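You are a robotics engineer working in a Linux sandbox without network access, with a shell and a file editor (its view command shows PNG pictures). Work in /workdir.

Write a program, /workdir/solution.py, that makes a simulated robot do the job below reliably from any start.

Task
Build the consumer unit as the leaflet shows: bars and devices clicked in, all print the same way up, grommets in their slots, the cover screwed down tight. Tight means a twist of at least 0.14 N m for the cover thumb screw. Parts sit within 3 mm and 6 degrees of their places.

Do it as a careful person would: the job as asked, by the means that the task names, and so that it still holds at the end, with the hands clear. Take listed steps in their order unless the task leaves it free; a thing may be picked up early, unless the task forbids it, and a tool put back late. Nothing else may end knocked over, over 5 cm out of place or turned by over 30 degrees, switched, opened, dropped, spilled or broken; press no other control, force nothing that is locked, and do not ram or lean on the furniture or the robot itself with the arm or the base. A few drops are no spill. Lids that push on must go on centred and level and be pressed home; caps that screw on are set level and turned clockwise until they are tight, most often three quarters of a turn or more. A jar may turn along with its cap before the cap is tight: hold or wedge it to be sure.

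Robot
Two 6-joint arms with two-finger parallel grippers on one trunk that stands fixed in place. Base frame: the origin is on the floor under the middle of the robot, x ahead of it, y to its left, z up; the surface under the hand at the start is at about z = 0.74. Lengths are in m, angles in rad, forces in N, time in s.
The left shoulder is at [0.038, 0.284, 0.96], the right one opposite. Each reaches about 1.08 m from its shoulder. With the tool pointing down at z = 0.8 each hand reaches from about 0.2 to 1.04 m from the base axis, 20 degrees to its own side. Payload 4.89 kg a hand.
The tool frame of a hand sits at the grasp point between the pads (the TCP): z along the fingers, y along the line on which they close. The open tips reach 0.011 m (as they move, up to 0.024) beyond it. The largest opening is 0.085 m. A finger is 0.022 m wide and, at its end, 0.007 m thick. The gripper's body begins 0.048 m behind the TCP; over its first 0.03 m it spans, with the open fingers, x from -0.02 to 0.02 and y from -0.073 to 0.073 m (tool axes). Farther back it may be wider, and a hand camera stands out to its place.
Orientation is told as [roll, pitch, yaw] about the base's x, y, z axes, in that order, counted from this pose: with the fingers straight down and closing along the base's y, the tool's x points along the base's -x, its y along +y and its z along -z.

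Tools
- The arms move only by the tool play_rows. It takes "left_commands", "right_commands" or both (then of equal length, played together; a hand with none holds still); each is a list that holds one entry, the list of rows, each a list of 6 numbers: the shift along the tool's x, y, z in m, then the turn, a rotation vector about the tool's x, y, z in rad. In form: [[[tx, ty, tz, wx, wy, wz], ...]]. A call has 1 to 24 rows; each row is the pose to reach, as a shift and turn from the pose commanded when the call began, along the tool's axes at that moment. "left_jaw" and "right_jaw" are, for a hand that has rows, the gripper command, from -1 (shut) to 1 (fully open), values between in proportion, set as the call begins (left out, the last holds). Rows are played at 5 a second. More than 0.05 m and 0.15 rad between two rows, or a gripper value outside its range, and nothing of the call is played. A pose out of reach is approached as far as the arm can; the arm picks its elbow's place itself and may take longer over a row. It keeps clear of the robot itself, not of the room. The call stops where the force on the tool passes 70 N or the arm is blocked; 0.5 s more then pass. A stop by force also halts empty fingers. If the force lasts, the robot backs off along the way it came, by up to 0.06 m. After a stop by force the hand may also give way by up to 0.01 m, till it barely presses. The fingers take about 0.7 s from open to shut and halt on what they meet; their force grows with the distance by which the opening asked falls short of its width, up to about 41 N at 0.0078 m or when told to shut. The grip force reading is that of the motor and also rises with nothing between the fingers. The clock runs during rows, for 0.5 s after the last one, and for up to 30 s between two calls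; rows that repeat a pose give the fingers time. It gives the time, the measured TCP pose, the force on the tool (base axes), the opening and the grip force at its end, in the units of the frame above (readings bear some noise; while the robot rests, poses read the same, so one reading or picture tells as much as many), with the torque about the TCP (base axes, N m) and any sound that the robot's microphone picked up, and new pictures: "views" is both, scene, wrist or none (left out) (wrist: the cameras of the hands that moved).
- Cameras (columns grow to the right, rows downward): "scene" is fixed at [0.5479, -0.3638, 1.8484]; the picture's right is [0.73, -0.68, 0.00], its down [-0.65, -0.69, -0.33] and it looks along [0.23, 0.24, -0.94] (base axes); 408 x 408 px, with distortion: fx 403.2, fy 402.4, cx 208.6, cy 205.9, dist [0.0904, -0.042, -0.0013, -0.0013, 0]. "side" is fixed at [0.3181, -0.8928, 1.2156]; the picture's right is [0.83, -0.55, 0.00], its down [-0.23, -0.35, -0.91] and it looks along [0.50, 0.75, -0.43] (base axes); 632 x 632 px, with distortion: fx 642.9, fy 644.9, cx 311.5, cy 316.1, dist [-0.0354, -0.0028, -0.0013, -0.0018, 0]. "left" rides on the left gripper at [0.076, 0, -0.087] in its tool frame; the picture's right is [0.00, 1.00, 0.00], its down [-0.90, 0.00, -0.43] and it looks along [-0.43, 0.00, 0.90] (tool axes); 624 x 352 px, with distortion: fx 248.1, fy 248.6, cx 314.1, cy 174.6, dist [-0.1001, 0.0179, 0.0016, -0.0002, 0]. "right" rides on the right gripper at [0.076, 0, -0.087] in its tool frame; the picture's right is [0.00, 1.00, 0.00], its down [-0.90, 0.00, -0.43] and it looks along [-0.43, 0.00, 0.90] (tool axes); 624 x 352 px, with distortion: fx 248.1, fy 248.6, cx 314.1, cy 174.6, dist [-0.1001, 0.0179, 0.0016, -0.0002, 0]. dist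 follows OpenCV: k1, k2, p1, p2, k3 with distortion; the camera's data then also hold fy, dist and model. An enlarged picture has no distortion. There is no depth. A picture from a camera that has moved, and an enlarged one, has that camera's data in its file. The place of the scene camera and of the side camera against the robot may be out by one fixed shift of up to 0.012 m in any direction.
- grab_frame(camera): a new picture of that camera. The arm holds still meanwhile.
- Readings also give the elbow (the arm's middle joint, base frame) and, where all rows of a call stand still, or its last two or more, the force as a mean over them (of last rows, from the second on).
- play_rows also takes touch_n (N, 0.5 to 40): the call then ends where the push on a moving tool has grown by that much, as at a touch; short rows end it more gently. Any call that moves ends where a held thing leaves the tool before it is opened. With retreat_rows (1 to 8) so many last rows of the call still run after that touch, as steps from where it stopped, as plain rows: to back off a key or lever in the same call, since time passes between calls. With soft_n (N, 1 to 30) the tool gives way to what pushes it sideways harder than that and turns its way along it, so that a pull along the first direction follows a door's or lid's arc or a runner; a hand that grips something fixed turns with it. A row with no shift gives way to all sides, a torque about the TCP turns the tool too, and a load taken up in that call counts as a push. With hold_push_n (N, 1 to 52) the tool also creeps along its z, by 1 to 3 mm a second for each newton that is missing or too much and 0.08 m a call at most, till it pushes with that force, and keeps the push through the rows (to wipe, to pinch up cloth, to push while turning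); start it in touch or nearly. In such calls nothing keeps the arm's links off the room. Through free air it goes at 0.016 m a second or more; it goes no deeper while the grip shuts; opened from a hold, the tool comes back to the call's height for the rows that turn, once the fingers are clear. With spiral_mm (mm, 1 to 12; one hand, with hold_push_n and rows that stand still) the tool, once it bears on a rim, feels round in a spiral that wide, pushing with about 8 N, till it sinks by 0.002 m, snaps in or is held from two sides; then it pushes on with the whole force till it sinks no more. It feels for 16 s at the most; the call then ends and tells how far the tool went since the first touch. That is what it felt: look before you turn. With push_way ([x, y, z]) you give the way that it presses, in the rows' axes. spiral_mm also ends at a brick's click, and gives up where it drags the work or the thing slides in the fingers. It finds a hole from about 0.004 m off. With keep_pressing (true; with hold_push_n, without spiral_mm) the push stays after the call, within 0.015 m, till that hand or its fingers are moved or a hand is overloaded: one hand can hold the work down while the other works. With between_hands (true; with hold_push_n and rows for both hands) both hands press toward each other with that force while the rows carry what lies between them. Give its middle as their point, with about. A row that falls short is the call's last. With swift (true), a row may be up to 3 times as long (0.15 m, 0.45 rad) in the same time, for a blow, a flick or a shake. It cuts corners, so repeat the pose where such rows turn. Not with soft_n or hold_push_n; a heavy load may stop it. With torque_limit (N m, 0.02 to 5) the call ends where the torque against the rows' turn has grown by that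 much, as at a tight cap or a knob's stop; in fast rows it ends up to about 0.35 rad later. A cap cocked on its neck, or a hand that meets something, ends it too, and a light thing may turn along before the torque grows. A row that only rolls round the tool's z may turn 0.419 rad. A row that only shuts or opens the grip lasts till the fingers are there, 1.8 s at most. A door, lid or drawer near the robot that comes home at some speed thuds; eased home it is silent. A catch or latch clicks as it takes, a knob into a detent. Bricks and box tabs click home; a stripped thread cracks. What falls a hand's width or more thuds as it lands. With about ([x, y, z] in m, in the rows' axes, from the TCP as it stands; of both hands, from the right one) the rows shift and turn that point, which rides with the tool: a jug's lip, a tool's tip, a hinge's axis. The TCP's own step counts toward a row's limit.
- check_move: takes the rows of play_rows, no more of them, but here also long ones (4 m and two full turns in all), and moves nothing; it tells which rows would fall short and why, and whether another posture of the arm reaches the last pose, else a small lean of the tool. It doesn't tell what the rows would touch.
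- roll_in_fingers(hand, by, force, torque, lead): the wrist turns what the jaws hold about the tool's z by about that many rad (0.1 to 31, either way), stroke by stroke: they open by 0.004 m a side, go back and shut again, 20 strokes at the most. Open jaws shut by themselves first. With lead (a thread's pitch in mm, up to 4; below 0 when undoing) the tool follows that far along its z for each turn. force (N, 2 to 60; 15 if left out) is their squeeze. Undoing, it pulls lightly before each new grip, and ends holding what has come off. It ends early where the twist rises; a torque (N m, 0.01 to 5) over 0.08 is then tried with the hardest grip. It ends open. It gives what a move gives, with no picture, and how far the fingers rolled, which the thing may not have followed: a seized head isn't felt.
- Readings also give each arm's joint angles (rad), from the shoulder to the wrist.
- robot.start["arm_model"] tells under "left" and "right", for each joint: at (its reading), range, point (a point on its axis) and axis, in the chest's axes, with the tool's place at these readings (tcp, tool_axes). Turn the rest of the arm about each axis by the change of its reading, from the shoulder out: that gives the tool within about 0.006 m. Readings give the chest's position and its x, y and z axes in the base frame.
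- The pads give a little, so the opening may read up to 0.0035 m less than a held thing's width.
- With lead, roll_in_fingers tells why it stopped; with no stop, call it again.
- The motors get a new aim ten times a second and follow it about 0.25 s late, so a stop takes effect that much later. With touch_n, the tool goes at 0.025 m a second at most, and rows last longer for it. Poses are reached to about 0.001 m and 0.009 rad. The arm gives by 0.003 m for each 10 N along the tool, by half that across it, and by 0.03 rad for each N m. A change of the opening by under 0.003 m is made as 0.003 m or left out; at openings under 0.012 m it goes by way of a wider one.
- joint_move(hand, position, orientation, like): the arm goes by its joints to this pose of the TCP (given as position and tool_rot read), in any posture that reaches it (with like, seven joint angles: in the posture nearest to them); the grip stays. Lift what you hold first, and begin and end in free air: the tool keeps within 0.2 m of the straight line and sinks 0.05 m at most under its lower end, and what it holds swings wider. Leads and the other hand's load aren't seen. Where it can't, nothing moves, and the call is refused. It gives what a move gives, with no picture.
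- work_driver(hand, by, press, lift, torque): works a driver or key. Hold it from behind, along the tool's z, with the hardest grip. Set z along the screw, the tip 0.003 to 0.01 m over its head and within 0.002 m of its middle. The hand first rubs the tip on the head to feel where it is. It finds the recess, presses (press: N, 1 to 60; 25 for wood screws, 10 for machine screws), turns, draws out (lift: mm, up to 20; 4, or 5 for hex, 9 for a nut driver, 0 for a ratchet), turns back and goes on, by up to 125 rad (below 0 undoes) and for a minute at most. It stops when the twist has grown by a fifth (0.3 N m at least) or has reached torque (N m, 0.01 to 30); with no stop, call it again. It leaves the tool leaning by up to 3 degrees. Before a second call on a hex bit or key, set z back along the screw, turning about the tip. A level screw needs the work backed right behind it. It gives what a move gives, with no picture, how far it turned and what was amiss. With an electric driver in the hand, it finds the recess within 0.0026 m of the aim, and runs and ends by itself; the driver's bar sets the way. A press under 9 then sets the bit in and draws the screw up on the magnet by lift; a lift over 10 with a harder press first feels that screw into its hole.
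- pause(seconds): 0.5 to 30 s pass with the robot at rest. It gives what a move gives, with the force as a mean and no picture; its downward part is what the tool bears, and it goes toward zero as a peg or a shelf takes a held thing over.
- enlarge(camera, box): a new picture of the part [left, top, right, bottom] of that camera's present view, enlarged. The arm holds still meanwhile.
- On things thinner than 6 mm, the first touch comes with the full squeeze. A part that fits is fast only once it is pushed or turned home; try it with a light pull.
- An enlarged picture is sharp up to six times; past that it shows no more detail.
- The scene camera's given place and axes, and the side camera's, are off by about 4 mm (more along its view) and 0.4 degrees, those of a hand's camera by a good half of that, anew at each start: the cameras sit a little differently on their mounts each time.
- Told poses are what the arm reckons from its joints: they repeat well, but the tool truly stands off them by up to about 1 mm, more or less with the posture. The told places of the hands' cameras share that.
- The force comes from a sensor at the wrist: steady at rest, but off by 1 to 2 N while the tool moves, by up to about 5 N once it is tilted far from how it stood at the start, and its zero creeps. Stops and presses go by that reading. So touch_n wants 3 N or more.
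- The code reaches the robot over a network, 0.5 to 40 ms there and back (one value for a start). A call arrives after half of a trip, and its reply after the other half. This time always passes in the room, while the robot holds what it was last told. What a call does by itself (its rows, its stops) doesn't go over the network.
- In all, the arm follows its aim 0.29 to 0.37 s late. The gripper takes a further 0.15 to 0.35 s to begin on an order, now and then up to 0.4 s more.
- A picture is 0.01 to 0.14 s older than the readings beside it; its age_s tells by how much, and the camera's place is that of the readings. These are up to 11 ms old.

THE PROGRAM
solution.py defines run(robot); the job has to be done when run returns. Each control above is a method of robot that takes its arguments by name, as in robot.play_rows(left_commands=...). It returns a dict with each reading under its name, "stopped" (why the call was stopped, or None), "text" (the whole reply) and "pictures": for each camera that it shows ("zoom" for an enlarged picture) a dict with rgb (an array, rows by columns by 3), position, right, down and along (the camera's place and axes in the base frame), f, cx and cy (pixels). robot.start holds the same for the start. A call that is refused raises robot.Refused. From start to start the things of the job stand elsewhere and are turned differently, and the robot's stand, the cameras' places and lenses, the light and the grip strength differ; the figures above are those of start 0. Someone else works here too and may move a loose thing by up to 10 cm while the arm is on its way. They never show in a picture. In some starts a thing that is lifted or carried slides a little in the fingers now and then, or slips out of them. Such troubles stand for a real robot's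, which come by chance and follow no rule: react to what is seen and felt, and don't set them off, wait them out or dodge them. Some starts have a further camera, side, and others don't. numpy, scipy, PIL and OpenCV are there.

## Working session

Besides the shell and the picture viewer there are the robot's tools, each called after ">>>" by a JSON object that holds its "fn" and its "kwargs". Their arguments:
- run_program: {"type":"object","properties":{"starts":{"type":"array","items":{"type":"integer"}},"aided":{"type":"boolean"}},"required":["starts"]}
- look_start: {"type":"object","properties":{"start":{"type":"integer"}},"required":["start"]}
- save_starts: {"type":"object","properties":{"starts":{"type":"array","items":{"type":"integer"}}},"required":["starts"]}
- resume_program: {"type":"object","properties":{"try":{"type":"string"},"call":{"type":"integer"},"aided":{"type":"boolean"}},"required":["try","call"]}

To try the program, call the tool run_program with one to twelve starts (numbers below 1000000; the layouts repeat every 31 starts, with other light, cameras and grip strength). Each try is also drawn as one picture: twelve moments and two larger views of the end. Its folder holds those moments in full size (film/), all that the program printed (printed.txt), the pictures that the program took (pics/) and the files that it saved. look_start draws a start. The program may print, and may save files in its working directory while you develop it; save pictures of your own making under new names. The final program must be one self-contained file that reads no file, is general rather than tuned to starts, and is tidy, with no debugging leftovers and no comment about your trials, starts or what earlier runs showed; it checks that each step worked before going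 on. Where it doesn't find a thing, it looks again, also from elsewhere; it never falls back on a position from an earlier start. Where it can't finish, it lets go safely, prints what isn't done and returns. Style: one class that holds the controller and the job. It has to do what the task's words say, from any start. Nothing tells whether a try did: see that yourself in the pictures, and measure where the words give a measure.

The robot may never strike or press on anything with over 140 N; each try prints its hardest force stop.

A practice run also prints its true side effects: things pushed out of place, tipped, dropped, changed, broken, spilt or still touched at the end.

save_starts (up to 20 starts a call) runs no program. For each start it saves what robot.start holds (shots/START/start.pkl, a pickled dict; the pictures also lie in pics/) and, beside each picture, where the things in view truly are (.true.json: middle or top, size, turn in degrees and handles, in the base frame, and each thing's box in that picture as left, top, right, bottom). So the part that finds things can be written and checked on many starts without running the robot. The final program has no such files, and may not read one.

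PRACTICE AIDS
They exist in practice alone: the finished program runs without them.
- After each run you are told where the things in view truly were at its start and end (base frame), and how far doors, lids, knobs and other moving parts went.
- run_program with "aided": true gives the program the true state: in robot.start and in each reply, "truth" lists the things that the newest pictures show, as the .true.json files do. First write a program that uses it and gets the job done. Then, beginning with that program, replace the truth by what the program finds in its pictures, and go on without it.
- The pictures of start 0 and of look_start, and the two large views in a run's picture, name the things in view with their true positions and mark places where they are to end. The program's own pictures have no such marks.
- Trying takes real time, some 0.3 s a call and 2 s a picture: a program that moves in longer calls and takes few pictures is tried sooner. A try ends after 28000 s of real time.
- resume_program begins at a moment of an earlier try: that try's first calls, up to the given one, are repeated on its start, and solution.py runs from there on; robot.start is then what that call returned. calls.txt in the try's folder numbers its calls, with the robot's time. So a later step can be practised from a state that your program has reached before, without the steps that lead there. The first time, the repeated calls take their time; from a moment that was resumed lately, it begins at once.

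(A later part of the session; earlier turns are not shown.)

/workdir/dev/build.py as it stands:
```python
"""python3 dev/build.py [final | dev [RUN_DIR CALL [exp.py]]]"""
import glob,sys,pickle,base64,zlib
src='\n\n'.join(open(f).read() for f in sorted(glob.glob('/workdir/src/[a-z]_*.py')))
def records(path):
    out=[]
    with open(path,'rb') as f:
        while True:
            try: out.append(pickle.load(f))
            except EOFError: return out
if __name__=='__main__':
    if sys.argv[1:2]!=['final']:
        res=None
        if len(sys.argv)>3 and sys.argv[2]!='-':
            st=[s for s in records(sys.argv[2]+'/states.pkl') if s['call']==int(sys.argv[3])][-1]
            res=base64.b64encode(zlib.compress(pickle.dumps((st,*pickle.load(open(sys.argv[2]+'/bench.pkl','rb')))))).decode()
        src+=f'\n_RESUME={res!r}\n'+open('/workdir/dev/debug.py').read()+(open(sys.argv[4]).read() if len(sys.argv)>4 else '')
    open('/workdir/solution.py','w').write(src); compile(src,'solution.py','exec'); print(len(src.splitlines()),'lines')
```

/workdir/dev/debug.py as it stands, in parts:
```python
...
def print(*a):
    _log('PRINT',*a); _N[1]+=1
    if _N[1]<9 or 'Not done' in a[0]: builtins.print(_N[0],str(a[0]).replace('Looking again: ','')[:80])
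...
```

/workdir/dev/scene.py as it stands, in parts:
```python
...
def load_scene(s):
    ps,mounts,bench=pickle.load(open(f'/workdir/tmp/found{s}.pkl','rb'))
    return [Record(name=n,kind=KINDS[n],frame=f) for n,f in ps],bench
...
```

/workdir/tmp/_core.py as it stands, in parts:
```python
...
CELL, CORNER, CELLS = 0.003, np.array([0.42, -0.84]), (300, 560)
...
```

>>> {"fn": "run_program", "kwargs": {"starts": [2,3,7,13,11,12,15,31,35,39,41,45], "aided": true}}

```text
start 2: the program ran to its end; ended at 1498 s after 828 calls; force stops 0; side effects: none; picture: runs/019_start2/film.png
truly, at the start (base frame, m): consumer unit case middle [0.889, 0.117, 0.767], turned -92.0 degrees; cable entry grommet middle [0.713, 0.47, 0.754], turned -71.0 degrees; cable entry grommet middle [0.703, 0.102, 0.754], turned 68.0 degrees; cable entry grommet middle [0.73, 0.561, 0.754], turned -116.0 degrees; consumer unit cover middle [0.919, 0.465, 0.751], turned -75.0 degrees; main isolator middle [1.076, -0.333, 0.758], turned 13.0 degrees; residual current device middle [0.709, -0.003, 0.758], turned -160.0 degrees; red plug-on breaker middle [0.92, -0.112, 0.777], turned -81.0 degrees; yellow plug-on breaker middle [0.832, -0.276, 0.777], turned -102.0 degrees; blue plug-on breaker middle [0.852, -0.045, 0.777], turned -91.0 degrees; blue plug-on breaker middle [0.824, -0.195, 0.777], turned -90.0 degrees; green plug-on breaker middle [0.924, -0.224, 0.777], turned -97.0 degrees; green plug-on breaker middle [0.82, -0.135, 0.777], turned -90.0 degrees; grey way blank middle [0.71, -0.131, 0.749], turned 30.0 degrees; grey way blank middle [1.019, -0.229, 0.749], turned -32.0 degrees; blue neutral bar middle [0.731, -0.232, 0.747], turned -72.0 degrees
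truly, at the end (base frame, m): consumer unit case middle [0.89, 0.117, 0.767], turned -92.0 degrees; cable entry grommet middle [0.804, 0.181, 0.78], turned -92.0 degrees; cable entry grommet middle [0.8, 0.061, 0.78], turned -92.0 degrees; cable entry grommet middle [0.803, 0.121, 0.78], turned 88.0 degrees; consumer unit cover middle [0.919, 0.465, 0.751], turned -75.0 degrees; main isolator middle [0.894, 0.207, 0.783], turned -92.0 degrees; residual current device middle [0.892, 0.171, 0.783], turned -92.0 degrees; red plug-on breaker middle [0.891, 0.144, 0.783], turned -92.0 degrees; yellow plug-on breaker middle [0.891, 0.126, 0.783], turned -92.0 degrees; blue plug-on breaker middle [0.89, 0.108, 0.783], turned -92.0 degrees; blue plug-on breaker middle [0.89, 0.09, 0.783], turned -92.0 degrees; green plug-on breaker middle [0.888, 0.054, 0.783], turned -92.0 degrees; green plug-on breaker middle [0.889, 0.072, 0.783], turned -92.0 degrees; grey way blank middle [0.888, 0.036, 0.779], turned -92.0 degrees; grey way blank middle [0.887, 0.018, 0.779], turned -92.0 degrees; blue neutral bar middle [0.954, 0.165, 0.775], turned 88.0 degrees
724 the screw slipped in the fingers.
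824 Not done: the cover and all that follows it.
seated 15 troubles 2 real 1508

start 3: the program ran to its end; ended at 1577 s after 719 calls; force stops 0; side effects: none; picture: runs/019_start3/film.png
truly, at the start (base frame, m): consumer unit case middle [0.853, 0.14, 0.767], turned -93.0 degrees; cable entry grommet middle [0.694, 0.399, 0.754], turned 58.0 degrees; cable entry grommet middle [0.724, 0.25, 0.754], turned -14.0 degrees; cable entry grommet middle [0.632, 0.142, 0.754], turned 38.0 degrees; consumer unit cover middle [0.879, 0.456, 0.751], turned 10.0 degrees; main isolator middle [0.96, -0.325, 0.758], turned -7.0 degrees; residual current device middle [0.799, -0.352, 0.758], turned 152.0 degrees; red plug-on breaker middle [0.99, -0.159, 0.777], turned -110.0 degrees; yellow plug-on breaker middle [0.652, -0.208, 0.777], turned -74.0 degrees; blue plug-on breaker middle [0.798, -0.058, 0.777], turned -81.0 degrees; blue plug-on breaker middle [0.779, -0.233, 0.777], turned -99.0 degrees; green plug-on breaker middle [0.793, -0.179, 0.777], turned -83.0 degrees; green plug-on breaker middle [0.772, -0.127, 0.777], turned -87.0 degrees; grey way blank middle [0.94, -0.068, 0.773], turned -115.0 degrees; grey way blank middle [0.667, 0.006, 0.749], turned -167.0 degrees; blue neutral bar middle [0.624, -0.086, 0.747], turned 88.0 degrees
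truly, at the end (base frame, m): consumer unit case middle [0.805, 0.159, 0.767], turned -93.0 degrees; cable entry grommet middle [0.72, 0.225, 0.78], turned 87.0 degrees; cable entry grommet middle [0.713, 0.105, 0.78], turned -94.0 degrees; cable entry grommet middle [0.717, 0.164, 0.78], turned 87.0 degrees; consumer unit cover middle [0.805, 0.16, 0.797], turned -93.0 degrees; main isolator middle [0.81, 0.249, 0.783], turned -93.0 degrees; residual current device middle [0.808, 0.213, 0.783], turned -93.0 degrees; red plug-on breaker middle [0.806, 0.186, 0.783], turned -93.0 degrees; yellow plug-on breaker middle [0.805, 0.168, 0.783], turned -93.0 degrees; blue plug-on breaker middle [0.804, 0.15, 0.783], turned -93.0 degrees; blue plug-on breaker middle [0.803, 0.132, 0.783], turned -93.0 degrees; green plug-on breaker middle [0.801, 0.096, 0.783], turned -93.0 degrees; green plug-on breaker middle [0.802, 0.114, 0.783], turned -93.0 degrees; grey way blank middle [0.8, 0.078, 0.779], turned -93.0 degrees; grey way blank middle [0.799, 0.061, 0.779], turned 87.0 degrees; blue neutral bar middle [0.869, 0.206, 0.775], turned -93.0 degrees
452 the blank slipped in the fingers.
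497 the blank slipped in the fingers.
566 the screw slipped in the fingers.
seated 18 troubles 3 real 1789

start 7: the program ran to its end; ended at 940 s after 539 calls; force stops 0; side effects: none; picture: runs/019_start7/film.png
truly, at the start (base frame, m): consumer unit case middle [0.861, -0.006, 0.767], turned -87.0 degrees; cable entry grommet middle [0.658, 0.192, 0.754], turned -138.0 degrees; cable entry grommet middle [0.637, -0.178, 0.754], turned 45.0 degrees; cable entry grommet middle [0.671, 0.262, 0.754], turned 110.0 degrees; consumer unit cover middle [0.865, 0.325, 0.751], turned -96.0 degrees; main isolator middle [0.998, -0.483, 0.758], turned -120.0 degrees; residual current device middle [0.611, -0.286, 0.758], turned 24.0 degrees; red plug-on breaker middle [0.872, -0.279, 0.777], turned -85.0 degrees; yellow plug-on breaker middle [0.838, -0.451, 0.777], turned -111.0 degrees; blue plug-on breaker middle [0.932, -0.191, 0.777], turned -110.0 degrees; blue plug-on breaker middle [0.745, -0.345, 0.777], turned -73.0 degrees; green plug-on breaker middle [0.852, -0.354, 0.777], turned -79.0 degrees; green plug-on breaker middle [0.766, -0.291, 0.777], turned -89.0 degrees; grey way blank middle [0.664, -0.509, 0.749], turned 31.0 degrees; grey way blank middle [0.726, -0.204, 0.749], turned 85.0 degrees; blue neutral bar middle [0.623, 0.082, 0.747], turned -68.0 degrees
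truly, at the end (base frame, m): consumer unit case middle [0.863, -0.005, 0.767], turned -87.0 degrees; cable entry grommet middle [0.777, -0.069, 0.78], turned 93.0 degrees; cable entry grommet middle [0.774, -0.009, 0.78], turned -87.0 degrees; cable entry grommet middle [0.771, 0.05, 0.78], turned 93.0 degrees; consumer unit cover middle [0.865, 0.325, 0.751], turned -96.0 degrees; main isolator middle [0.858, 0.085, 0.783], turned -87.0 degrees; residual current device middle [0.86, 0.049, 0.783], turned -87.0 degrees; red plug-on breaker middle [0.861, 0.022, 0.783], turned -87.0 degrees; yellow plug-on breaker middle [0.862, 0.004, 0.783], turned -87.0 degrees; blue plug-on breaker middle [0.864, -0.032, 0.783], turned -87.0 degrees; blue plug-on breaker middle [0.863, -0.014, 0.783], turned -87.0 degrees; green plug-on breaker middle [0.866, -0.068, 0.783], turned -87.0 degrees; green plug-on breaker middle [0.865, -0.05, 0.783], turned -87.0 degrees; grey way blank middle [0.866, -0.086, 0.779], turned -87.0 degrees; grey way blank middle [0.867, -0.104, 0.779], turned -87.0 degrees; blue neutral bar middle [0.922, 0.048, 0.775], turned 93.0 degrees
534 Not done: the cover and all that follows it.
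seated 15 troubles 1 real 963

start 13: the program ran to its end; ended at 1663 s after 720 calls; force stops 0; side effects: none; picture: runs/019_start13/film.png
truly, at the start (base frame, m): consumer unit case middle [0.855, 0.029, 0.767], turned 83.0 degrees; cable entry grommet middle [0.696, 0.448, 0.754], turned 74.0 degrees; cable entry grommet middle [0.633, 0.22, 0.754], turned 161.0 degrees; cable entry grommet middle [0.703, 0.01, 0.754], turned -163.0 degrees; consumer unit cover middle [0.856, 0.358, 0.751], turned -93.0 degrees; main isolator middle [0.677, -0.417, 0.758], turned -13.0 degrees; residual current device middle [1.012, -0.338, 0.758], turned 5.0 degrees; red plug-on breaker middle [0.935, -0.247, 0.777], turned -78.0 degrees; yellow plug-on breaker middle [0.873, -0.341, 0.777], turned -92.0 degrees; blue plug-on breaker middle [0.763, -0.17, 0.777], turned -99.0 degrees; blue plug-on breaker middle [0.689, -0.312, 0.777], turned -55.0 degrees; green plug-on breaker middle [0.82, -0.293, 0.777], turned -100.0 degrees; green plug-on breaker middle [0.659, -0.224, 0.777], turned -55.0 degrees; grey way blank middle [0.807, -0.421, 0.749], turned -153.0 degrees; grey way blank middle [0.98, -0.497, 0.749], turned 110.0 degrees; blue neutral bar middle [0.693, -0.115, 0.747], turned 6.0 degrees
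truly, at the end (base frame, m): consumer unit case middle [0.836, 0.03, 0.767], turned 83.0 degrees; cable entry grommet middle [0.925, 0.02, 0.78], turned 83.0 degrees; cable entry grommet middle [0.918, -0.039, 0.78], turned -97.0 degrees; cable entry grommet middle [0.931, 0.079, 0.78], turned -97.0 degrees; consumer unit cover middle [0.836, 0.03, 0.797], turned 83.0 degrees; main isolator middle [0.826, -0.059, 0.783], turned 83.0 degrees; residual current device middle [0.83, -0.024, 0.783], turned 83.0 degrees; red plug-on breaker middle [0.833, 0.003, 0.783], turned 83.0 degrees; yellow plug-on breaker middle [0.835, 0.021, 0.783], turned 83.0 degrees; blue plug-on breaker middle [0.839, 0.057, 0.783], turned 83.0 degrees; blue plug-on breaker middle [0.837, 0.039, 0.783], turned 83.0 degrees; green plug-on breaker middle [0.844, 0.093, 0.783], turned 84.0 degrees; green plug-on breaker middle [0.841, 0.075, 0.783], turned 83.0 degrees; grey way blank middle [0.846, 0.11, 0.779], turned -97.0 degrees; grey way blank middle [0.848, 0.128, 0.779], turned 83.0 degrees; blue neutral bar middle [0.769, -0.012, 0.775], turned -97.0 degrees
572 the cover is not where it was.
seated 18 troubles 1 real 1850

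start 11: the program ran to its end; ended at 1752 s after 812 calls; force stops 0; side effects: none; picture: runs/019_start11/film.png
truly, at the start (base frame, m): consumer unit case middle [0.852, 0.053, 0.767], turned -94.0 degrees; cable entry grommet middle [0.693, 0.245, 0.754], turned -18.0 degrees; cable entry grommet middle [0.61, 0.223, 0.754], turned -2.0 degrees; cable entry grommet middle [0.627, 0.11, 0.754], turned 82.0 degrees; consumer unit cover middle [0.835, 0.391, 0.751], turned -91.0 degrees; main isolator middle [1.034, -0.301, 0.758], turned -70.0 degrees; residual current device middle [0.676, -0.41, 0.758], turned 157.0 degrees; red plug-on breaker middle [0.911, -0.226, 0.777], turned -75.0 degrees; yellow plug-on breaker middle [0.834, -0.346, 0.777], turned -88.0 degrees; blue plug-on breaker middle [0.883, -0.151, 0.777], turned -58.0 degrees; blue plug-on breaker middle [0.725, -0.288, 0.777], turned -64.0 degrees; green plug-on breaker middle [0.861, -0.301, 0.777], turned -75.0 degrees; green plug-on breaker middle [0.774, -0.238, 0.777], turned -89.0 degrees; grey way blank middle [0.617, -0.293, 0.749], turned 163.0 degrees; grey way blank middle [0.686, -0.027, 0.749], turned 60.0 degrees; blue neutral bar middle [0.818, -0.411, 0.747], turned 20.0 degrees
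truly, at the end (base frame, m): consumer unit case middle [0.825, 0.036, 0.767], turned -94.0 degrees; cable entry grommet middle [0.733, -0.018, 0.78], turned -94.0 degrees; cable entry grommet middle [0.741, 0.102, 0.78], turned -94.0 degrees; cable entry grommet middle [0.737, 0.042, 0.78], turned -94.0 degrees; consumer unit cover middle [0.825, 0.036, 0.797], turned -94.0 degrees; main isolator middle [0.831, 0.126, 0.783], turned -94.0 degrees; residual current device middle [0.828, 0.09, 0.783], turned -93.0 degrees; red plug-on breaker middle [0.827, 0.063, 0.783], turned -94.0 degrees; yellow plug-on breaker middle [0.825, 0.045, 0.783], turned -94.0 degrees; blue plug-on breaker middle [0.823, 0.009, 0.783], turned -94.0 degrees; blue plug-on breaker middle [0.824, 0.027, 0.783], turned -94.0 degrees; green plug-on breaker middle [0.822, -0.009, 0.783], turned -94.0 degrees; green plug-on breaker middle [0.821, -0.027, 0.783], turned -94.0 degrees; grey way blank middle [0.818, -0.063, 0.779], turned -94.0 degrees; grey way blank middle [0.819, -0.045, 0.779], turned -94.0 degrees; blue neutral bar middle [0.89, 0.082, 0.775], turned -94.0 degrees
102 the green bar slipped in the fingers.
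278 the isolator is not where it was.
460 the green breaker slipped in the fingers.
542 the green breaker slipped in the fingers.
631 the blank slipped in the fingers.
seated 18 troubles 5 real 1996

start 12: the program ran to its end; ended at 1404 s after 593 calls; force stops 0; side effects: none; picture: runs/019_start12/film.png
truly, at the start (base frame, m): consumer unit case middle [0.846, 0.016, 0.767], turned -87.0 degrees; cable entry grommet middle [0.676, 0.507, 0.754], turned -173.0 degrees; cable entry grommet middle [0.637, 0.197, 0.754], turned 69.0 degrees; cable entry grommet middle [0.646, 0.066, 0.754], turned 177.0 degrees; consumer unit cover middle [0.824, 0.315, 0.751], turned -92.0 degrees; main isolator middle [1.017, -0.39, 0.758], turned 27.0 degrees; residual current device middle [0.677, -0.42, 0.758], turned 170.0 degrees; red plug-on breaker middle [0.968, -0.248, 0.777], turned -104.0 degrees; yellow plug-on breaker middle [0.718, -0.334, 0.777], turned -98.0 degrees; blue plug-on breaker middle [0.827, -0.169, 0.777], turned -68.0 degrees; blue plug-on breaker middle [0.717, -0.283, 0.777], turned -85.0 degrees; green plug-on breaker middle [1.01, -0.306, 0.777], turned -99.0 degrees; green plug-on breaker middle [0.85, -0.296, 0.777], turned -122.0 degrees; grey way blank middle [0.588, -0.23, 0.749], turned 174.0 degrees; grey way blank middle [0.794, -0.429, 0.749], turned -70.0 degrees; blue neutral bar middle [0.693, -0.149, 0.747], turned 65.0 degrees
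truly, at the end (base frame, m): consumer unit case middle [0.818, 0.008, 0.767], turned -87.0 degrees; cable entry grommet middle [0.727, 0.064, 0.78], turned -87.0 degrees; cable entry grommet middle [0.732, -0.056, 0.78], turned -87.0 degrees; cable entry grommet middle [0.729, 0.004, 0.78], turned -87.0 degrees; consumer unit cover middle [0.818, 0.008, 0.797], turned -87.0 degrees; main isolator middle [0.813, 0.098, 0.783], turned -87.0 degrees; residual current device middle [0.815, 0.062, 0.783], turned -87.0 degrees; red plug-on breaker middle [0.816, 0.035, 0.783], turned -87.0 degrees; yellow plug-on breaker middle [0.817, 0.017, 0.783], turned -87.0 degrees; blue plug-on breaker middle [0.819, -0.019, 0.783], turned -87.0 degrees; blue plug-on breaker middle [0.818, -0.001, 0.783], turned -87.0 degrees; green plug-on breaker middle [0.821, -0.055, 0.783], turned -87.0 degrees; green plug-on breaker middle [0.82, -0.037, 0.783], turned -87.0 degrees; grey way blank middle [0.822, -0.091, 0.779], turned -87.0 degrees; grey way blank middle [0.822, -0.073, 0.779], turned -87.0 degrees; blue neutral bar middle [0.877, 0.061, 0.775], turned 93.0 degrees
seated 18 troubles 0 real 1597

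start 15: the program ran to its end; ended at 1522 s after 659 calls; force stops 0; side effects: none; picture: runs/019_start15/film.png
truly, at the start (base frame, m): consumer unit case middle [0.863, 0.15, 0.767], turned -84.0 degrees; cable entry grommet middle [0.837, 0.572, 0.754], turned -117.0 degrees; cable entry grommet middle [0.733, 0.205, 0.754], turned -89.0 degrees; cable entry grommet middle [0.622, 0.313, 0.754], turned -58.0 degrees; consumer unit cover middle [0.861, 0.404, 0.751], turned -1.0 degrees; main isolator middle [1.045, -0.232, 0.758], turned 100.0 degrees; residual current device middle [0.663, -0.159, 0.758], turned -68.0 degrees; red plug-on breaker middle [0.919, -0.091, 0.777], turned -80.0 degrees; yellow plug-on breaker middle [0.844, -0.291, 0.777], turned -83.0 degrees; blue plug-on breaker middle [0.79, -0.066, 0.777], turned -79.0 degrees; blue plug-on breaker middle [0.796, -0.246, 0.777], turned -96.0 degrees; green plug-on breaker middle [0.87, -0.149, 0.777], turned -111.0 degrees; green plug-on breaker middle [0.773, -0.147, 0.777], turned -94.0 degrees; grey way blank middle [0.688, -0.041, 0.749], turned -101.0 degrees; grey way blank middle [0.767, -0.387, 0.749], turned -45.0 degrees; blue neutral bar middle [0.688, -0.283, 0.747], turned 173.0 degrees
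truly, at the end (base frame, m): consumer unit case middle [0.815, 0.003, 0.767], turned -84.0 degrees; cable entry grommet middle [0.727, -0.005, 0.78], turned 95.0 degrees; cable entry grommet middle [0.733, -0.065, 0.78], turned 95.0 degrees; cable entry grommet middle [0.722, 0.055, 0.78], turned -85.0 degrees; consumer unit cover middle [0.815, 0.003, 0.797], turned -85.0 degrees; main isolator middle [0.806, 0.093, 0.783], turned -85.0 degrees; residual current device middle [0.81, 0.057, 0.783], turned -85.0 degrees; red plug-on breaker middle [0.812, 0.03, 0.783], turned -85.0 degrees; yellow plug-on breaker middle [0.814, 0.012, 0.783], turned -84.0 degrees; blue plug-on breaker middle [0.816, -0.006, 0.783], turned -84.0 degrees; blue plug-on breaker middle [0.818, -0.024, 0.783], turned -84.0 degrees; green plug-on breaker middle [0.821, -0.06, 0.783], turned -84.0 degrees; green plug-on breaker middle [0.819, -0.042, 0.783], turned -84.0 degrees; grey way blank middle [0.824, -0.096, 0.779], turned -84.0 degrees; grey way blank middle [0.823, -0.078, 0.779], turned -84.0 degrees; blue neutral bar middle [0.872, 0.059, 0.775], turned 96.0 degrees
seated 18 troubles 0 real 1736

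start 31: the program ran to its end; ended at 2454 s after 1328 calls; force stops 0; side effects: cu screw1 on the floor; picture: runs/019_start31/film.png
truly, at the start (base frame, m): consumer unit case middle [0.846, -0.007, 0.767], turned -90.0 degrees; cable entry grommet middle [0.68, 0.428, 0.754], turned -22.0 degrees; cable entry grommet middle [0.671, 0.288, 0.754], turned 132.0 degrees; cable entry grommet middle [0.612, 0.06, 0.754], turned -50.0 degrees; consumer unit cover middle [0.841, 0.303, 0.751], turned -106.0 degrees; main isolator middle [1.0, -0.438, 0.758], turned -128.0 degrees; residual current device middle [0.64, -0.264, 0.758], turned 28.0 degrees; red plug-on breaker middle [0.949, -0.314, 0.777], turned -81.0 degrees; yellow plug-on breaker middle [0.822, -0.392, 0.777], turned -84.0 degrees; blue plug-on breaker middle [0.8, -0.225, 0.777], turned -90.0 degrees; blue plug-on breaker middle [0.763, -0.326, 0.777], turned -97.0 degrees; green plug-on breaker middle [0.927, -0.253, 0.777], turned -71.0 degrees; green plug-on breaker middle [0.791, -0.277, 0.777], turned -88.0 degrees; grey way blank middle [0.672, -0.123, 0.749], turned 4.0 degrees; grey way blank middle [0.763, -0.53, 0.749], turned 18.0 degrees; blue neutral bar middle [0.711, -0.421, 0.747], turned -179.0 degrees
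truly, at the end (base frame, m): consumer unit case middle [0.837, -0.014, 0.767], turned -90.0 degrees; cable entry grommet middle [0.748, 0.045, 0.78], turned -90.0 degrees; cable entry grommet middle [0.748, -0.014, 0.78], turned 90.0 degrees; cable entry grommet middle [0.749, -0.074, 0.78], turned 90.0 degrees; consumer unit cover middle [0.837, -0.015, 0.797], turned -90.0 degrees; main isolator middle [0.836, 0.076, 0.783], turned -89.0 degrees; residual current device middle [0.836, 0.04, 0.783], turned -90.0 degrees; red plug-on breaker middle [0.836, 0.013, 0.783], turned -90.0 degrees; yellow plug-on breaker middle [0.837, -0.005, 0.783], turned -90.0 degrees; blue plug-on breaker middle [0.837, -0.041, 0.783], turned -90.0 degrees; blue plug-on breaker middle [0.837, -0.023, 0.783], turned -90.0 degrees; green plug-on breaker middle [0.837, -0.077, 0.783], turned -89.0 degrees; green plug-on breaker middle [0.837, -0.059, 0.783], turned -90.0 degrees; grey way blank middle [0.837, -0.113, 0.779], turned -90.0 degrees; grey way blank middle [0.837, -0.095, 0.779], turned -90.0 degrees; blue neutral bar middle [0.898, 0.036, 0.775], turned 90.0 degrees
54 the blue bar is not where it was.
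303 the grommet does not go into its seat.
711 the screw is not found.
742 the screw is not found.
774 the screw is not found.
806 the screw is not found.
839 the screw is not found.
871 the screw is not found.
1324 Not done: the screw and all that follows it.
seated 17 troubles 23 real 2571

start 35: the program ran to its end; ended at 1709 s after 787 calls; force stops 0; side effects: none; picture: runs/019_start35/film.png
truly, at the start (base frame, m): consumer unit case middle [0.856, -0.014, 0.767], turned 95.0 degrees; cable entry grommet middle [0.635, 0.317, 0.754], turned 80.0 degrees; cable entry grommet middle [0.67, 0.009, 0.754], turned 150.0 degrees; cable entry grommet middle [0.718, -0.029, 0.754], turned -84.0 degrees; consumer unit cover middle [0.782, 0.348, 0.751], turned -88.0 degrees; main isolator middle [0.7, -0.476, 0.758], turned -137.0 degrees; residual current device middle [0.965, -0.492, 0.758], turned 172.0 degrees; red plug-on breaker middle [0.778, -0.239, 0.777], turned -83.0 degrees; yellow plug-on breaker middle [0.866, -0.308, 0.777], turned -100.0 degrees; blue plug-on breaker middle [0.931, -0.21, 0.777], turned -83.0 degrees; blue plug-on breaker middle [0.75, -0.374, 0.777], turned -105.0 degrees; green plug-on breaker middle [0.886, -0.369, 0.777], turned -72.0 degrees; green plug-on breaker middle [0.769, -0.318, 0.777], turned -91.0 degrees; grey way blank middle [0.648, -0.104, 0.749], turned 9.0 degrees; grey way blank middle [0.671, -0.237, 0.749], turned -115.0 degrees; blue neutral bar middle [0.592, -0.204, 0.747], turned -89.0 degrees
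truly, at the end (base frame, m): consumer unit case middle [0.834, -0.049, 0.767], turned 96.0 degrees; cable entry grommet middle [0.929, -0.099, 0.78], turned 96.0 degrees; cable entry grommet middle [0.922, -0.039, 0.78], turned -84.0 degrees; cable entry grommet middle [0.916, 0.02, 0.78], turned -84.0 degrees; consumer unit cover middle [0.834, -0.049, 0.797], turned 96.0 degrees; main isolator middle [0.844, -0.139, 0.783], turned 96.0 degrees; residual current device middle [0.84, -0.103, 0.783], turned 96.0 degrees; red plug-on breaker middle [0.837, -0.076, 0.783], turned 96.0 degrees; yellow plug-on breaker middle [0.835, -0.058, 0.783], turned 96.0 degrees; blue plug-on breaker middle [0.831, -0.022, 0.783], turned 96.0 degrees; blue plug-on breaker middle [0.833, -0.04, 0.783], turned 96.0 degrees; green plug-on breaker middle [0.827, 0.013, 0.783], turned 96.0 degrees; green plug-on breaker middle [0.829, -0.005, 0.783], turned 96.0 degrees; grey way blank middle [0.825, 0.031, 0.779], turned 96.0 degrees; grey way blank middle [0.823, 0.049, 0.779], turned 96.0 degrees; blue neutral bar middle [0.778, -0.106, 0.775], turned -84.0 degrees
232 the isolator slipped in the fingers.
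683 the screw slipped in the fingers.
seated 18 troubles 2 real 1887

start 39: the program ran to its end; ended at 1644 s after 724 calls; force stops 0; side effects: none; picture: runs/019_start39/film.png
truly, at the start (base frame, m): consumer unit case middle [0.85, 0.08, 0.767], turned -90.0 degrees; cable entry grommet middle [0.747, 0.28, 0.754], turned 173.0 degrees; cable entry grommet middle [0.637, 0.526, 0.754], turned 125.0 degrees; cable entry grommet middle [0.659, 0.312, 0.754], turned 154.0 degrees; consumer unit cover middle [0.839, 0.476, 0.751], turned -90.0 degrees; main isolator middle [1.068, -0.334, 0.758], turned -88.0 degrees; residual current device middle [0.664, 0.041, 0.758], turned -141.0 degrees; red plug-on breaker middle [0.883, -0.208, 0.777], turned -99.0 degrees; yellow plug-on breaker middle [0.793, -0.308, 0.777], turned -77.0 degrees; blue plug-on breaker middle [0.872, -0.093, 0.777], turned -96.0 degrees; blue plug-on breaker middle [0.697, -0.245, 0.777], turned -66.0 degrees; green plug-on breaker middle [0.975, -0.135, 0.777], turned -80.0 degrees; green plug-on breaker middle [0.736, -0.142, 0.777], turned -107.0 degrees; grey way blank middle [0.867, -0.159, 0.749], turned 89.0 degrees; grey way blank middle [0.632, -0.152, 0.749], turned 2.0 degrees; blue neutral bar middle [0.688, -0.072, 0.747], turned 28.0 degrees
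truly, at the end (base frame, m): consumer unit case middle [0.823, 0.023, 0.767], turned -90.0 degrees; cable entry grommet middle [0.734, -0.036, 0.78], turned 90.0 degrees; cable entry grommet middle [0.735, 0.084, 0.78], turned 90.0 degrees; cable entry grommet middle [0.735, 0.024, 0.78], turned 90.0 degrees; consumer unit cover middle [0.823, 0.023, 0.797], turned -90.0 degrees; main isolator middle [0.823, 0.113, 0.783], turned -90.0 degrees; residual current device middle [0.823, 0.077, 0.783], turned -90.0 degrees; red plug-on breaker middle [0.823, 0.05, 0.783], turned -90.0 degrees; yellow plug-on breaker middle [0.823, 0.032, 0.783], turned -90.0 degrees; blue plug-on breaker middle [0.823, -0.004, 0.783], turned -90.0 degrees; blue plug-on breaker middle [0.823, 0.014, 0.783], turned -90.0 degrees; green plug-on breaker middle [0.823, -0.04, 0.783], turned -90.0 degrees; green plug-on breaker middle [0.823, -0.022, 0.783], turned -90.0 degrees; grey way blank middle [0.823, -0.058, 0.779], turned -90.0 degrees; grey way blank middle [0.823, -0.076, 0.779], turned -90.0 degrees; blue neutral bar middle [0.885, 0.073, 0.775], turned 90.0 degrees
37 the blue bar is not where it was.
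280 the RCD is not where it was.
seated 18 troubles 2 real 1889

start 41: the program ran to its end; ended at 1626 s after 716 calls; force stops 0; side effects: none; picture: runs/019_start41/film.png
truly, at the start (base frame, m): consumer unit case middle [0.861, -0.013, 0.767], turned -94.0 degrees; cable entry grommet middle [0.628, 0.163, 0.754], turned 108.0 degrees; cable entry grommet middle [0.733, 0.161, 0.754], turned 143.0 degrees; cable entry grommet middle [0.739, -0.009, 0.754], turned -91.0 degrees; consumer unit cover middle [0.845, 0.332, 0.751], turned -89.0 degrees; main isolator middle [0.705, -0.521, 0.758], turned 31.0 degrees; residual current device middle [0.663, -0.402, 0.758], turned -72.0 degrees; red plug-on breaker middle [0.868, -0.307, 0.777], turned -101.0 degrees; yellow plug-on breaker middle [0.828, -0.412, 0.777], turned -79.0 degrees; blue plug-on breaker middle [0.934, -0.19, 0.777], turned -102.0 degrees; blue plug-on breaker middle [0.768, -0.346, 0.777], turned -87.0 degrees; green plug-on breaker middle [0.935, -0.377, 0.777], turned -90.0 degrees; green plug-on breaker middle [0.714, -0.27, 0.777], turned -85.0 degrees; grey way blank middle [0.672, -0.173, 0.749], turned -166.0 degrees; grey way blank middle [0.881, -0.526, 0.749], turned 160.0 degrees; blue neutral bar middle [0.7, -0.07, 0.747], turned 144.0 degrees
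truly, at the end (base frame, m): consumer unit case middle [0.856, -0.042, 0.767], turned -95.0 degrees; cable entry grommet middle [0.773, 0.026, 0.78], turned 85.0 degrees; cable entry grommet middle [0.768, -0.034, 0.78], turned -95.0 degrees; cable entry grommet middle [0.762, -0.093, 0.78], turned -95.0 degrees; consumer unit cover middle [0.856, -0.042, 0.797], turned -95.0 degrees; main isolator middle [0.864, 0.047, 0.783], turned -95.0 degrees; residual current device middle [0.861, 0.012, 0.783], turned -95.0 degrees; red plug-on breaker middle [0.858, -0.015, 0.783], turned -95.0 degrees; yellow plug-on breaker middle [0.857, -0.033, 0.783], turned -96.0 degrees; blue plug-on breaker middle [0.853, -0.069, 0.783], turned -95.0 degrees; blue plug-on breaker middle [0.855, -0.051, 0.783], turned -95.0 degrees; green plug-on breaker middle [0.85, -0.105, 0.783], turned -96.0 degrees; green plug-on breaker middle [0.852, -0.087, 0.783], turned -96.0 degrees; grey way blank middle [0.848, -0.123, 0.779], turned -95.0 degrees; grey way blank middle [0.846, -0.141, 0.779], turned -95.0 degrees; blue neutral bar middle [0.922, 0.002, 0.775], turned 85.0 degrees
206 there was no way to take the grommet.
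607 the screw slipped in the fingers.
seated 18 troubles 2 real 1861

start 45: the program ran to its end; ended at 1404 s after 615 calls; force stops 0; side effects: none; picture: runs/019_start45/film.png
truly, at the start (base frame, m): consumer unit case middle [0.85, 0.08, 0.767], turned -90.0 degrees; cable entry grommet middle [0.631, 0.261, 0.754], turned -67.0 degrees; cable entry grommet middle [0.632, 0.191, 0.754], turned -145.0 degrees; cable entry grommet middle [0.695, 0.31, 0.754], turned 166.0 degrees; consumer unit cover middle [0.925, 0.399, 0.751], turned 159.0 degrees; main isolator middle [0.94, -0.357, 0.758], turned -34.0 degrees; residual current device middle [0.679, 0.044, 0.758], turned -152.0 degrees; red plug-on breaker middle [0.923, -0.205, 0.777], turned -83.0 degrees; yellow plug-on breaker middle [0.756, -0.304, 0.777], turned -98.0 degrees; blue plug-on breaker middle [0.819, -0.126, 0.777], turned -78.0 degrees; blue plug-on breaker middle [0.78, -0.254, 0.777], turned -89.0 degrees; green plug-on breaker middle [0.947, -0.265, 0.777], turned -83.0 degrees; green plug-on breaker middle [0.79, -0.209, 0.777], turned -106.0 degrees; grey way blank middle [0.809, -0.441, 0.749], turned -60.0 degrees; grey way blank middle [0.681, -0.207, 0.749], turned -17.0 degrees; blue neutral bar middle [0.7, -0.062, 0.747], turned 114.0 degrees
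truly, at the end (base frame, m): consumer unit case middle [0.812, 0.053, 0.767], turned -90.0 degrees; cable entry grommet middle [0.724, 0.113, 0.78], turned -90.0 degrees; cable entry grommet middle [0.724, 0.053, 0.78], turned -90.0 degrees; cable entry grommet middle [0.723, -0.007, 0.78], turned 90.0 degrees; consumer unit cover middle [0.812, 0.053, 0.797], turned -90.0 degrees; main isolator middle [0.812, 0.143, 0.783], turned -90.0 degrees; residual current device middle [0.812, 0.107, 0.783], turned -90.0 degrees; red plug-on breaker middle [0.812, 0.08, 0.783], turned -90.0 degrees; yellow plug-on breaker middle [0.812, 0.062, 0.783], turned -90.0 degrees; blue plug-on breaker middle [0.812, 0.026, 0.783], turned -90.0 degrees; blue plug-on breaker middle [0.812, 0.044, 0.783], turned -90.0 degrees; green plug-on breaker middle [0.812, -0.01, 0.783], turned -90.0 degrees; green plug-on breaker middle [0.812, 0.008, 0.783], turned -90.0 degrees; grey way blank middle [0.812, -0.028, 0.779], turned -90.0 degrees; grey way blank middle [0.812, -0.046, 0.779], turned -90.0 degrees; blue neutral bar middle [0.874, 0.103, 0.775], turned -90.0 degrees
93 the green bar is not where it was.
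seated 18 troubles 1 real 1596
```

```bash
cd /workdir; for s in 2 7; do echo "--- $s"; awk '/draw_case_near/{f=1} f' runs/019_start$s/log.txt | head -22 | cut -c1-170; done; echo "--- 31";  awk '/== +16 screw/{f=1} f' runs/019_start31/log.txt | head -48 | cut -c1-170
```

```text
--- 2
 466    889 == draw_case_near 15 cover real 899
 466    889 move screw left w 28 tilt 0 > 0 cost 13.6  from [754.6 121.3 749.9] tip [0.0 5.0 -0.8]
 469    899  confirm #104 screw 0.76 
 472    904  confirm #105 screw 0.8 
 475    909  grasp True w 0.0281 F [-0.3, 0.8, -0.4]
 478    913  held #106 0.79 [0.3 0.1 -0.1][0.0 -0.1 -0.3]
 483    924 == draw_case_near 15 cover real 925
 483    924 move screw left w 20 tilt 0 > 0 cost 6.4  from [701.9 174.8 749.9] tip [-6.0 0.0 -1.0]
 485    928  confirm #107 screw 0.75 [1.5 0.0 -0.4][-0.0 -0.3 -0.0]
 488    933  confirm #108 screw 0.72 
 491    938  grasp True w 0.0196 F [0.4, 0.8, -0.2]
 494    942  held #109 0.82 [-0.2 -0.1 -1.0][-0.1 0.9 -0.0]
 499    953 == draw_case_near 15 cover real 947
 499    953 move screw left w 20 tilt 0 > 0 cost 6.4  from [683.4 60.5 749.9] tip [-2.0 0.0 6.0]
 501    954  confirm #110 screw 0.74 
 504    960  confirm #111 screw 0.74 
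 507    964  grasp True w 0.0196 F [0.1, 0.9, -0.5]
 510    968  held #112 0.83 [-0.3 0.2 -0.4][0.0 0.8 -0.0]
 515    979 == draw_case_near 15 cover real 969
 515    979 move screw left w 20 tilt 0 > 0 cost 6.4  from [701.2 174.3 749.9] tip [-2.0 0.0 6.0]
 517    981  confirm #113 screw 0.76 
 520    986  confirm #114 screw 0.74 
--- 7
 454    820 == draw_case_near 15 cover real 865
 454    820 move screw right w 28 tilt 30 > 0 cost 14.0  from [738.8 -17.2 749.9] tip [6.0 5.0 -0.8]
 456    825  confirm #102 screw 0.71 
 459    830  confirm #103 screw 0.62 [-0.0 0.3 12.0][179.7 0.0 0.0]
 460    832  grasp False w 0.0369 F [-0.7, 0.4, 0.0]
 460    832 == draw_case_near 15 cover real 873
 460    832 move screw right w 28 tilt 30 > 0 cost 14.0  from [738.6 -5.1 749.9] tip [-6.0 5.0 -0.8]
 462    834  confirm #104 screw 0.71 [0.0 0.1 12.7][-179.7 -0.0 -0.0]
 462    834  grasp False w 0.0369 F [-1.0, 0.3, 0.0]
 462    834 == draw_case_near 15 cover real 875
 462    834 move screw right w 28 tilt 30 > 0 cost 14.0  from [738.4 -17.8 749.9] tip [6.0 5.0 -0.8]
 464    836  confirm #105 screw 0.7 
 467    841  confirm #106 screw 0.63 [-0.0 0.2 12.2][180.0 0.0 0.0]
 468    843  grasp False w 0.0369 F [-0.8, 0.5, -0.6]
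 468    843 == draw_case_near 15 cover real 882
 468    843 move screw right w 28 tilt 30 > 0 cost 14.0  from [738.7 -5.1 749.9] tip [-6.0 5.0 -0.8]
 470    845  confirm #107 screw 0.65 [0.0 0.1 12.0][-179.8 -0.0 -0.0]
 470    845  grasp False w 0.0369 F [-0.3, 0.7, 0.0]
 470    845 == draw_case_near 15 cover real 884
 470    845 move screw right w 28 tilt 30 > 0 cost 14.0  from [738.5 -17.1 749.9] tip [6.0 5.0 -0.8]
 472    846  confirm #108 screw 0.69 
 475    852  confirm #109 screw 0.64 [-0.0 0.3 12.1][179.9 0.0 0.0]
--- 31
 669   1216 ==  16 screw real 1319
 669   1216 move screw right w 20 tilt -45 > 45 cost 17.1 final from [668.2 -306.3 749.9] tip [1.1 0.0 7.1]
 672   1225  confirm #159 screw 0.84 [0.0 2.2 1.0][-1.0 0.0 -0.0]
 675   1230  confirm #160 screw 0.8 
 678   1235  grasp True w 0.0196 F [2.2, -1.5, -2.3]
 681   1242  held #161 0.82 [1.7 -0.4 -0.4][0.1 1.4 0.0]
 681   1242  case #161 0.73 215 [2.0 -0.0 -0.3][0.0 0.0 0.1]
 684   1248  held #162 0.8 [0.1 0.3 -0.1][-0.0 0.5 0.0]
 684   1248  case #162 0.63 315 [0.3 0.1 -1.0][0.1 0.0 -0.1]
 687   1253  feel calls 2 off [-0.3 -0.5 2.2] F [3.2, 0.3, -1.4]
 688   1255  push 8  [-0.1 -0.1 -0.2] F [1.5, -0.6, 7.8] w 0.0196
 692   1260  case #163 0.72 170 [-0.2 0.1 -0.5][0.0 -0.0 0.1]
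 692   1260  misfit [-0.4 -0.0 -0.5][0.7 1.8 0.2] snapped False
 692   1260 == tighten 16 screw real 1380
 695   1270  case #164 0.84 302 [-2.6 0.4 -0.2][-0.0 0.1 -0.2]
 698   1342  roll 18.8 False z [89.2 87.8] w 0.0296 strokes: 7
 700   1343  case #165 0.83 400 [0.3 -0.6 0.5][-0.0 -0.0 -0.1]
 703   1417  roll 18.8 False z [88.8 86.3] w 0.0296 strokes: 7
 705   1418  case #166 0.8 396 [-0.1 -0.3 0.3][-0.0 -0.0 -0.0]
 708   1441   ! roll_in_fingers  the twist at the wrist rose to the torque asked for
 708   1441  roll 18.8 True z [86.4 86.4] w 0.0296 stopped: the twist at the wrist rose to the torque asked for
 710   1442  case #167 0.75 332 [0.2 0.6 0.3][0.0 0.0 0.1]
 711   1444 ==  17 screw real 1672
 711   1444 PRINT Looking again: the screw is not found.
 742   1484 survey #168 39 s; missing ['screw'] case ['[836.1 -14.5 740.0][0.0 -0.0 -89.6]']
 742   1484 ==  17 screw real 1712
 742   1484 PRINT Looking again: the screw is not found.
 774   1536 survey #182 44 s; missing ['screw'] case ['[836.3 -14.3 740.0][-0.0 -0.0 -89.6]']
 774   1536 ==  17 screw real 1760
 774   1536 PRINT Looking again: the screw is not found.
 806   1584 survey #196 42 s; missing ['screw'] case ['[836.1 -14.4 740.0][-0.0 -0.0 -89.6]']
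 806   1584 ==  17 screw real 1806
 806   1584 PRINT Looking again: the screw is not found.
 839   1643 survey #210 47 s; missing ['screw'] case ['[836.0 -14.3 740.0][-0.0 -0.0 -89.6]']
 839   1643 ==  17 screw real 1857
 839   1643 PRINT Looking again: the screw is not found.
 871   1694 survey #224 41 s; missing ['screw'] case ['[836.3 -14.4 740.0][-0.0 -0.0 -89.6]']
 871   1694 ==  17 screw real 1901
 871   1694 PRINT Looking again: the screw is not found.
 903   1742 survey #238 43 s; missing ['screw'] case ['[835.9 -14.4 740.0][-0.0 -0.0 -89.6]']
 903   1742 ==  17 screw real 1948
 903   1742 PRINT Looking again: the screw is not found.
 936   1803 survey #252 50 s; missing ['screw'] case ['[836.3 -14.4 740.0][-0.0 -0.0 -89.6]']
 936   1803 ==  17 screw real 2002
 936   1803 PRINT Looking again: the screw is not found.
 968   1852 survey #266 42 s; missing ['screw'] case ['[836.2 -14.4 740.0][-0.0 -0.0 -89.6]']
 968   1852 ==  17 screw real 2048
 968   1852 PRINT Looking again: the screw is not found.
```

```bash
cd /workdir; grep -n "survey\|screw\|PRINT" runs/019_start31/log.txt | head -14 | cut -c1-200; cat > tmp/t.py <<'E'
import sys; sys.path.insert(0,'/workdir/dev')
from build import records
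import numpy as np
L=records(sys.argv[1]+'/looks.pkl'); last=None
for i,l in enumerate(L[:int(sys.argv[2])]):
    t=[(x['name'][-12:],x.get('middle') or x.get('top')) for x in (l['truth'] or []) if sys.argv[3] in x['name']]
    p=[np.round(f[:3,3],3).tolist() for n,f in l['parts'] if n==sys.argv[3]]
    if (t,p)!=last and t: print(i,l['call'],t,p)
    if t: last=(t,p)
E
python3 tmp/t.py runs/019_start31 170 screw | cut -c1-220 | head -30
```

```text
1:  32     43 survey #0 280 s; missing ['screw'] case ['[845.5 -7.4 740.0][0.0 0.0 -89.6]'] [2.2 0.8 1.5][-0.2 0.2 0.1] [-2.6 3.7 -1.1][0.0 -0.2 -0.2]
13:  54    123 PRINT Looking again: the blue bar is not where it was.
16:  85    166 survey #18 36 s; missing ['screw'] case ['[845.4 -7.0 740.0][0.0 -0.0 -89.5]']
129: 303    568 PRINT Looking again: the grommet does not go into its seat.
132: 344    629 survey #76 35 s; missing ['screw'] case ['[844.5 -7.1 740.0][0.0 0.0 -89.6]']
302: 617   1119 move screw right w 20 tilt 0 > 0 cost 6.4  from [703.8 3.2 749.9] tip [-6.0 0.0 13.0]
303: 619   1124  confirm #148 screw 0.73 [0.0 0.3 -2.2][-3.9 -0.0 -0.0]
304: 622   1129  confirm #149 screw 0.69 
328: 669   1216 ==  16 screw real 1319
329: 669   1216 move screw right w 20 tilt -45 > 45 cost 17.1 final from [668.2 -306.3 749.9] tip [1.1 0.0 7.1]
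330: 672   1225  confirm #159 screw 0.84 [0.0 2.2 1.0][-1.0 0.0 -0.0]
331: 675   1230  confirm #160 screw 0.8 
341: 692   1260 == tighten 16 screw real 1380
350: 711   1444 ==  17 screw real 1672
```

```bash
cd /workdir; ls runs/019_start31 runs/019_start31/film; ls runs/019_start31/pics | head -8; python3 - <<'E'
import sys; sys.path.insert(0,'/workdir/dev')
from scene import *
P,b=load_scene(0)
r,c=np.nonzero(b); print(CORNER+CELL*np.array([c.min(),r.min()]),CORNER+CELL*np.array([c.max(),r.max()]))
for p in P:
    if p.name in('screw','stand'): print(p.name,np.round(p.frame[:3,3],3),np.round(p.frame[:3,2],2))
import json
for f in ('shots/0/pics/000_scene.true.json',):
    try:
        for t in json.load(open(f)):
            if 'screw' in t['name']: print(t)
    except Exception as e: print(e)
E
cat dev/show.py
```

```text
runs/019_start31:
bench.pkl
calls.txt
film
film.png
log.txt
looks.pkl
pics
printed.txt
solution.py
states.pkl

runs/019_start31/film:
00_0s.png
01_86s.png
02_149s.png
03_230s.png
04_356s.png
05_550s.png
06_840s.png
07_1097s.png
08_1417s.png
09_1660s.png
10_2043s.png
11_2454s.png
000_left.json
000_left.png
000_right.json
000_right.png
000_scene.json
000_scene.png
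000_side.json
000_side.png
[ 0.579 -0.618] [1.227 0.576]
stand [0.68  0.104 0.74 ] [-0.  0.  1.]
screw [0.633 0.162 0.75 ] [ 0.11  0.99 -0.  ]
screw [0.704 0.003 0.75 ] [-0.96  0.28  0.  ]
string indices must be integers, not 'str'
"""python3 dev/show.py RUN n [n..] [-raw] : looks with the believed parts drawn in"""
from vis import *
from build import records
def run_views(run):
    files=sorted(glob.glob(f'/workdir/runs/{run}/pics/*zoom*.png'),key=lambda f:int(os.path.basename(f).split('_')[0]))
    return files,records(f'/workdir/runs/{run}/looks.pkl')
def get_view(files,looks,n):
    st=looks[n]; h=st['hand']; mounts=looks[max(n,min(15,len(looks)-1))]['mounts']
    v=mkview(loadpic(files[n]),h,round(st['widths'][h]*1000),mounts[h]); v.labels=colour_labels(v.image,st['wood'][h])[0]; return v
def parts_of(st):
    if 'seated' not in st: return [Record(name=n,kind=KINDS[n],frame=F,shunned=[]) for n,F,i in st['parts']]
    return [Record(name=n,kind=unit_kind(frozenset(st['seated'])) if n=='case' else KINDS[n],frame=F,shunned=[]) for n,F in st['parts']]
if __name__=='__main__':
    files,looks=run_views(sys.argv[1]); ims=[]
    for n in map(int,[a for a in sys.argv[2:] if a[0]!='-']):
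        v=get_view(files,looks,n); st=looks[min(n+1,len(looks)-1)] if '-next' in sys.argv else looks[n]
        ims.append(overlay(v,[] if '-raw' in sys.argv else outlines(parts_of(st)),scale=1))
    Image.fromarray(np.vstack([np.hstack([np.pad(i,((0,max(j.shape[0] for j in ims)-i.shape[0]),(0,max(j.shape[1] for j in ims)-i.shape[1]),(0,0))) for i in (ims+[ims[0]*0])[k:k+2]]) for k in range(0,len(ims),2)]) if len(ims)>1 else ims[0]).save('/workdir/tmp/v.png')
```

```bash
cd /workdir; python3 - <<'E'
import cv2,numpy as np
a=cv2.imread('runs/019_start31/pics/000_left.png'); b=cv2.imread('start0/pics/000_left.png'); c=cv2.imread('runs/019_start31/pics/000_scene.png'); d=cv2.imread('runs/019_start31/pics/000_side.png')
top=np.hstack([a,b]); c=cv2.resize(c,(624,624)); d=cv2.resize(d,(624,624))
cv2.imwrite('tmp/a.png',np.vstack([top,np.hstack([c,d])[100:520]]))
E
```

```text
(no output)
```

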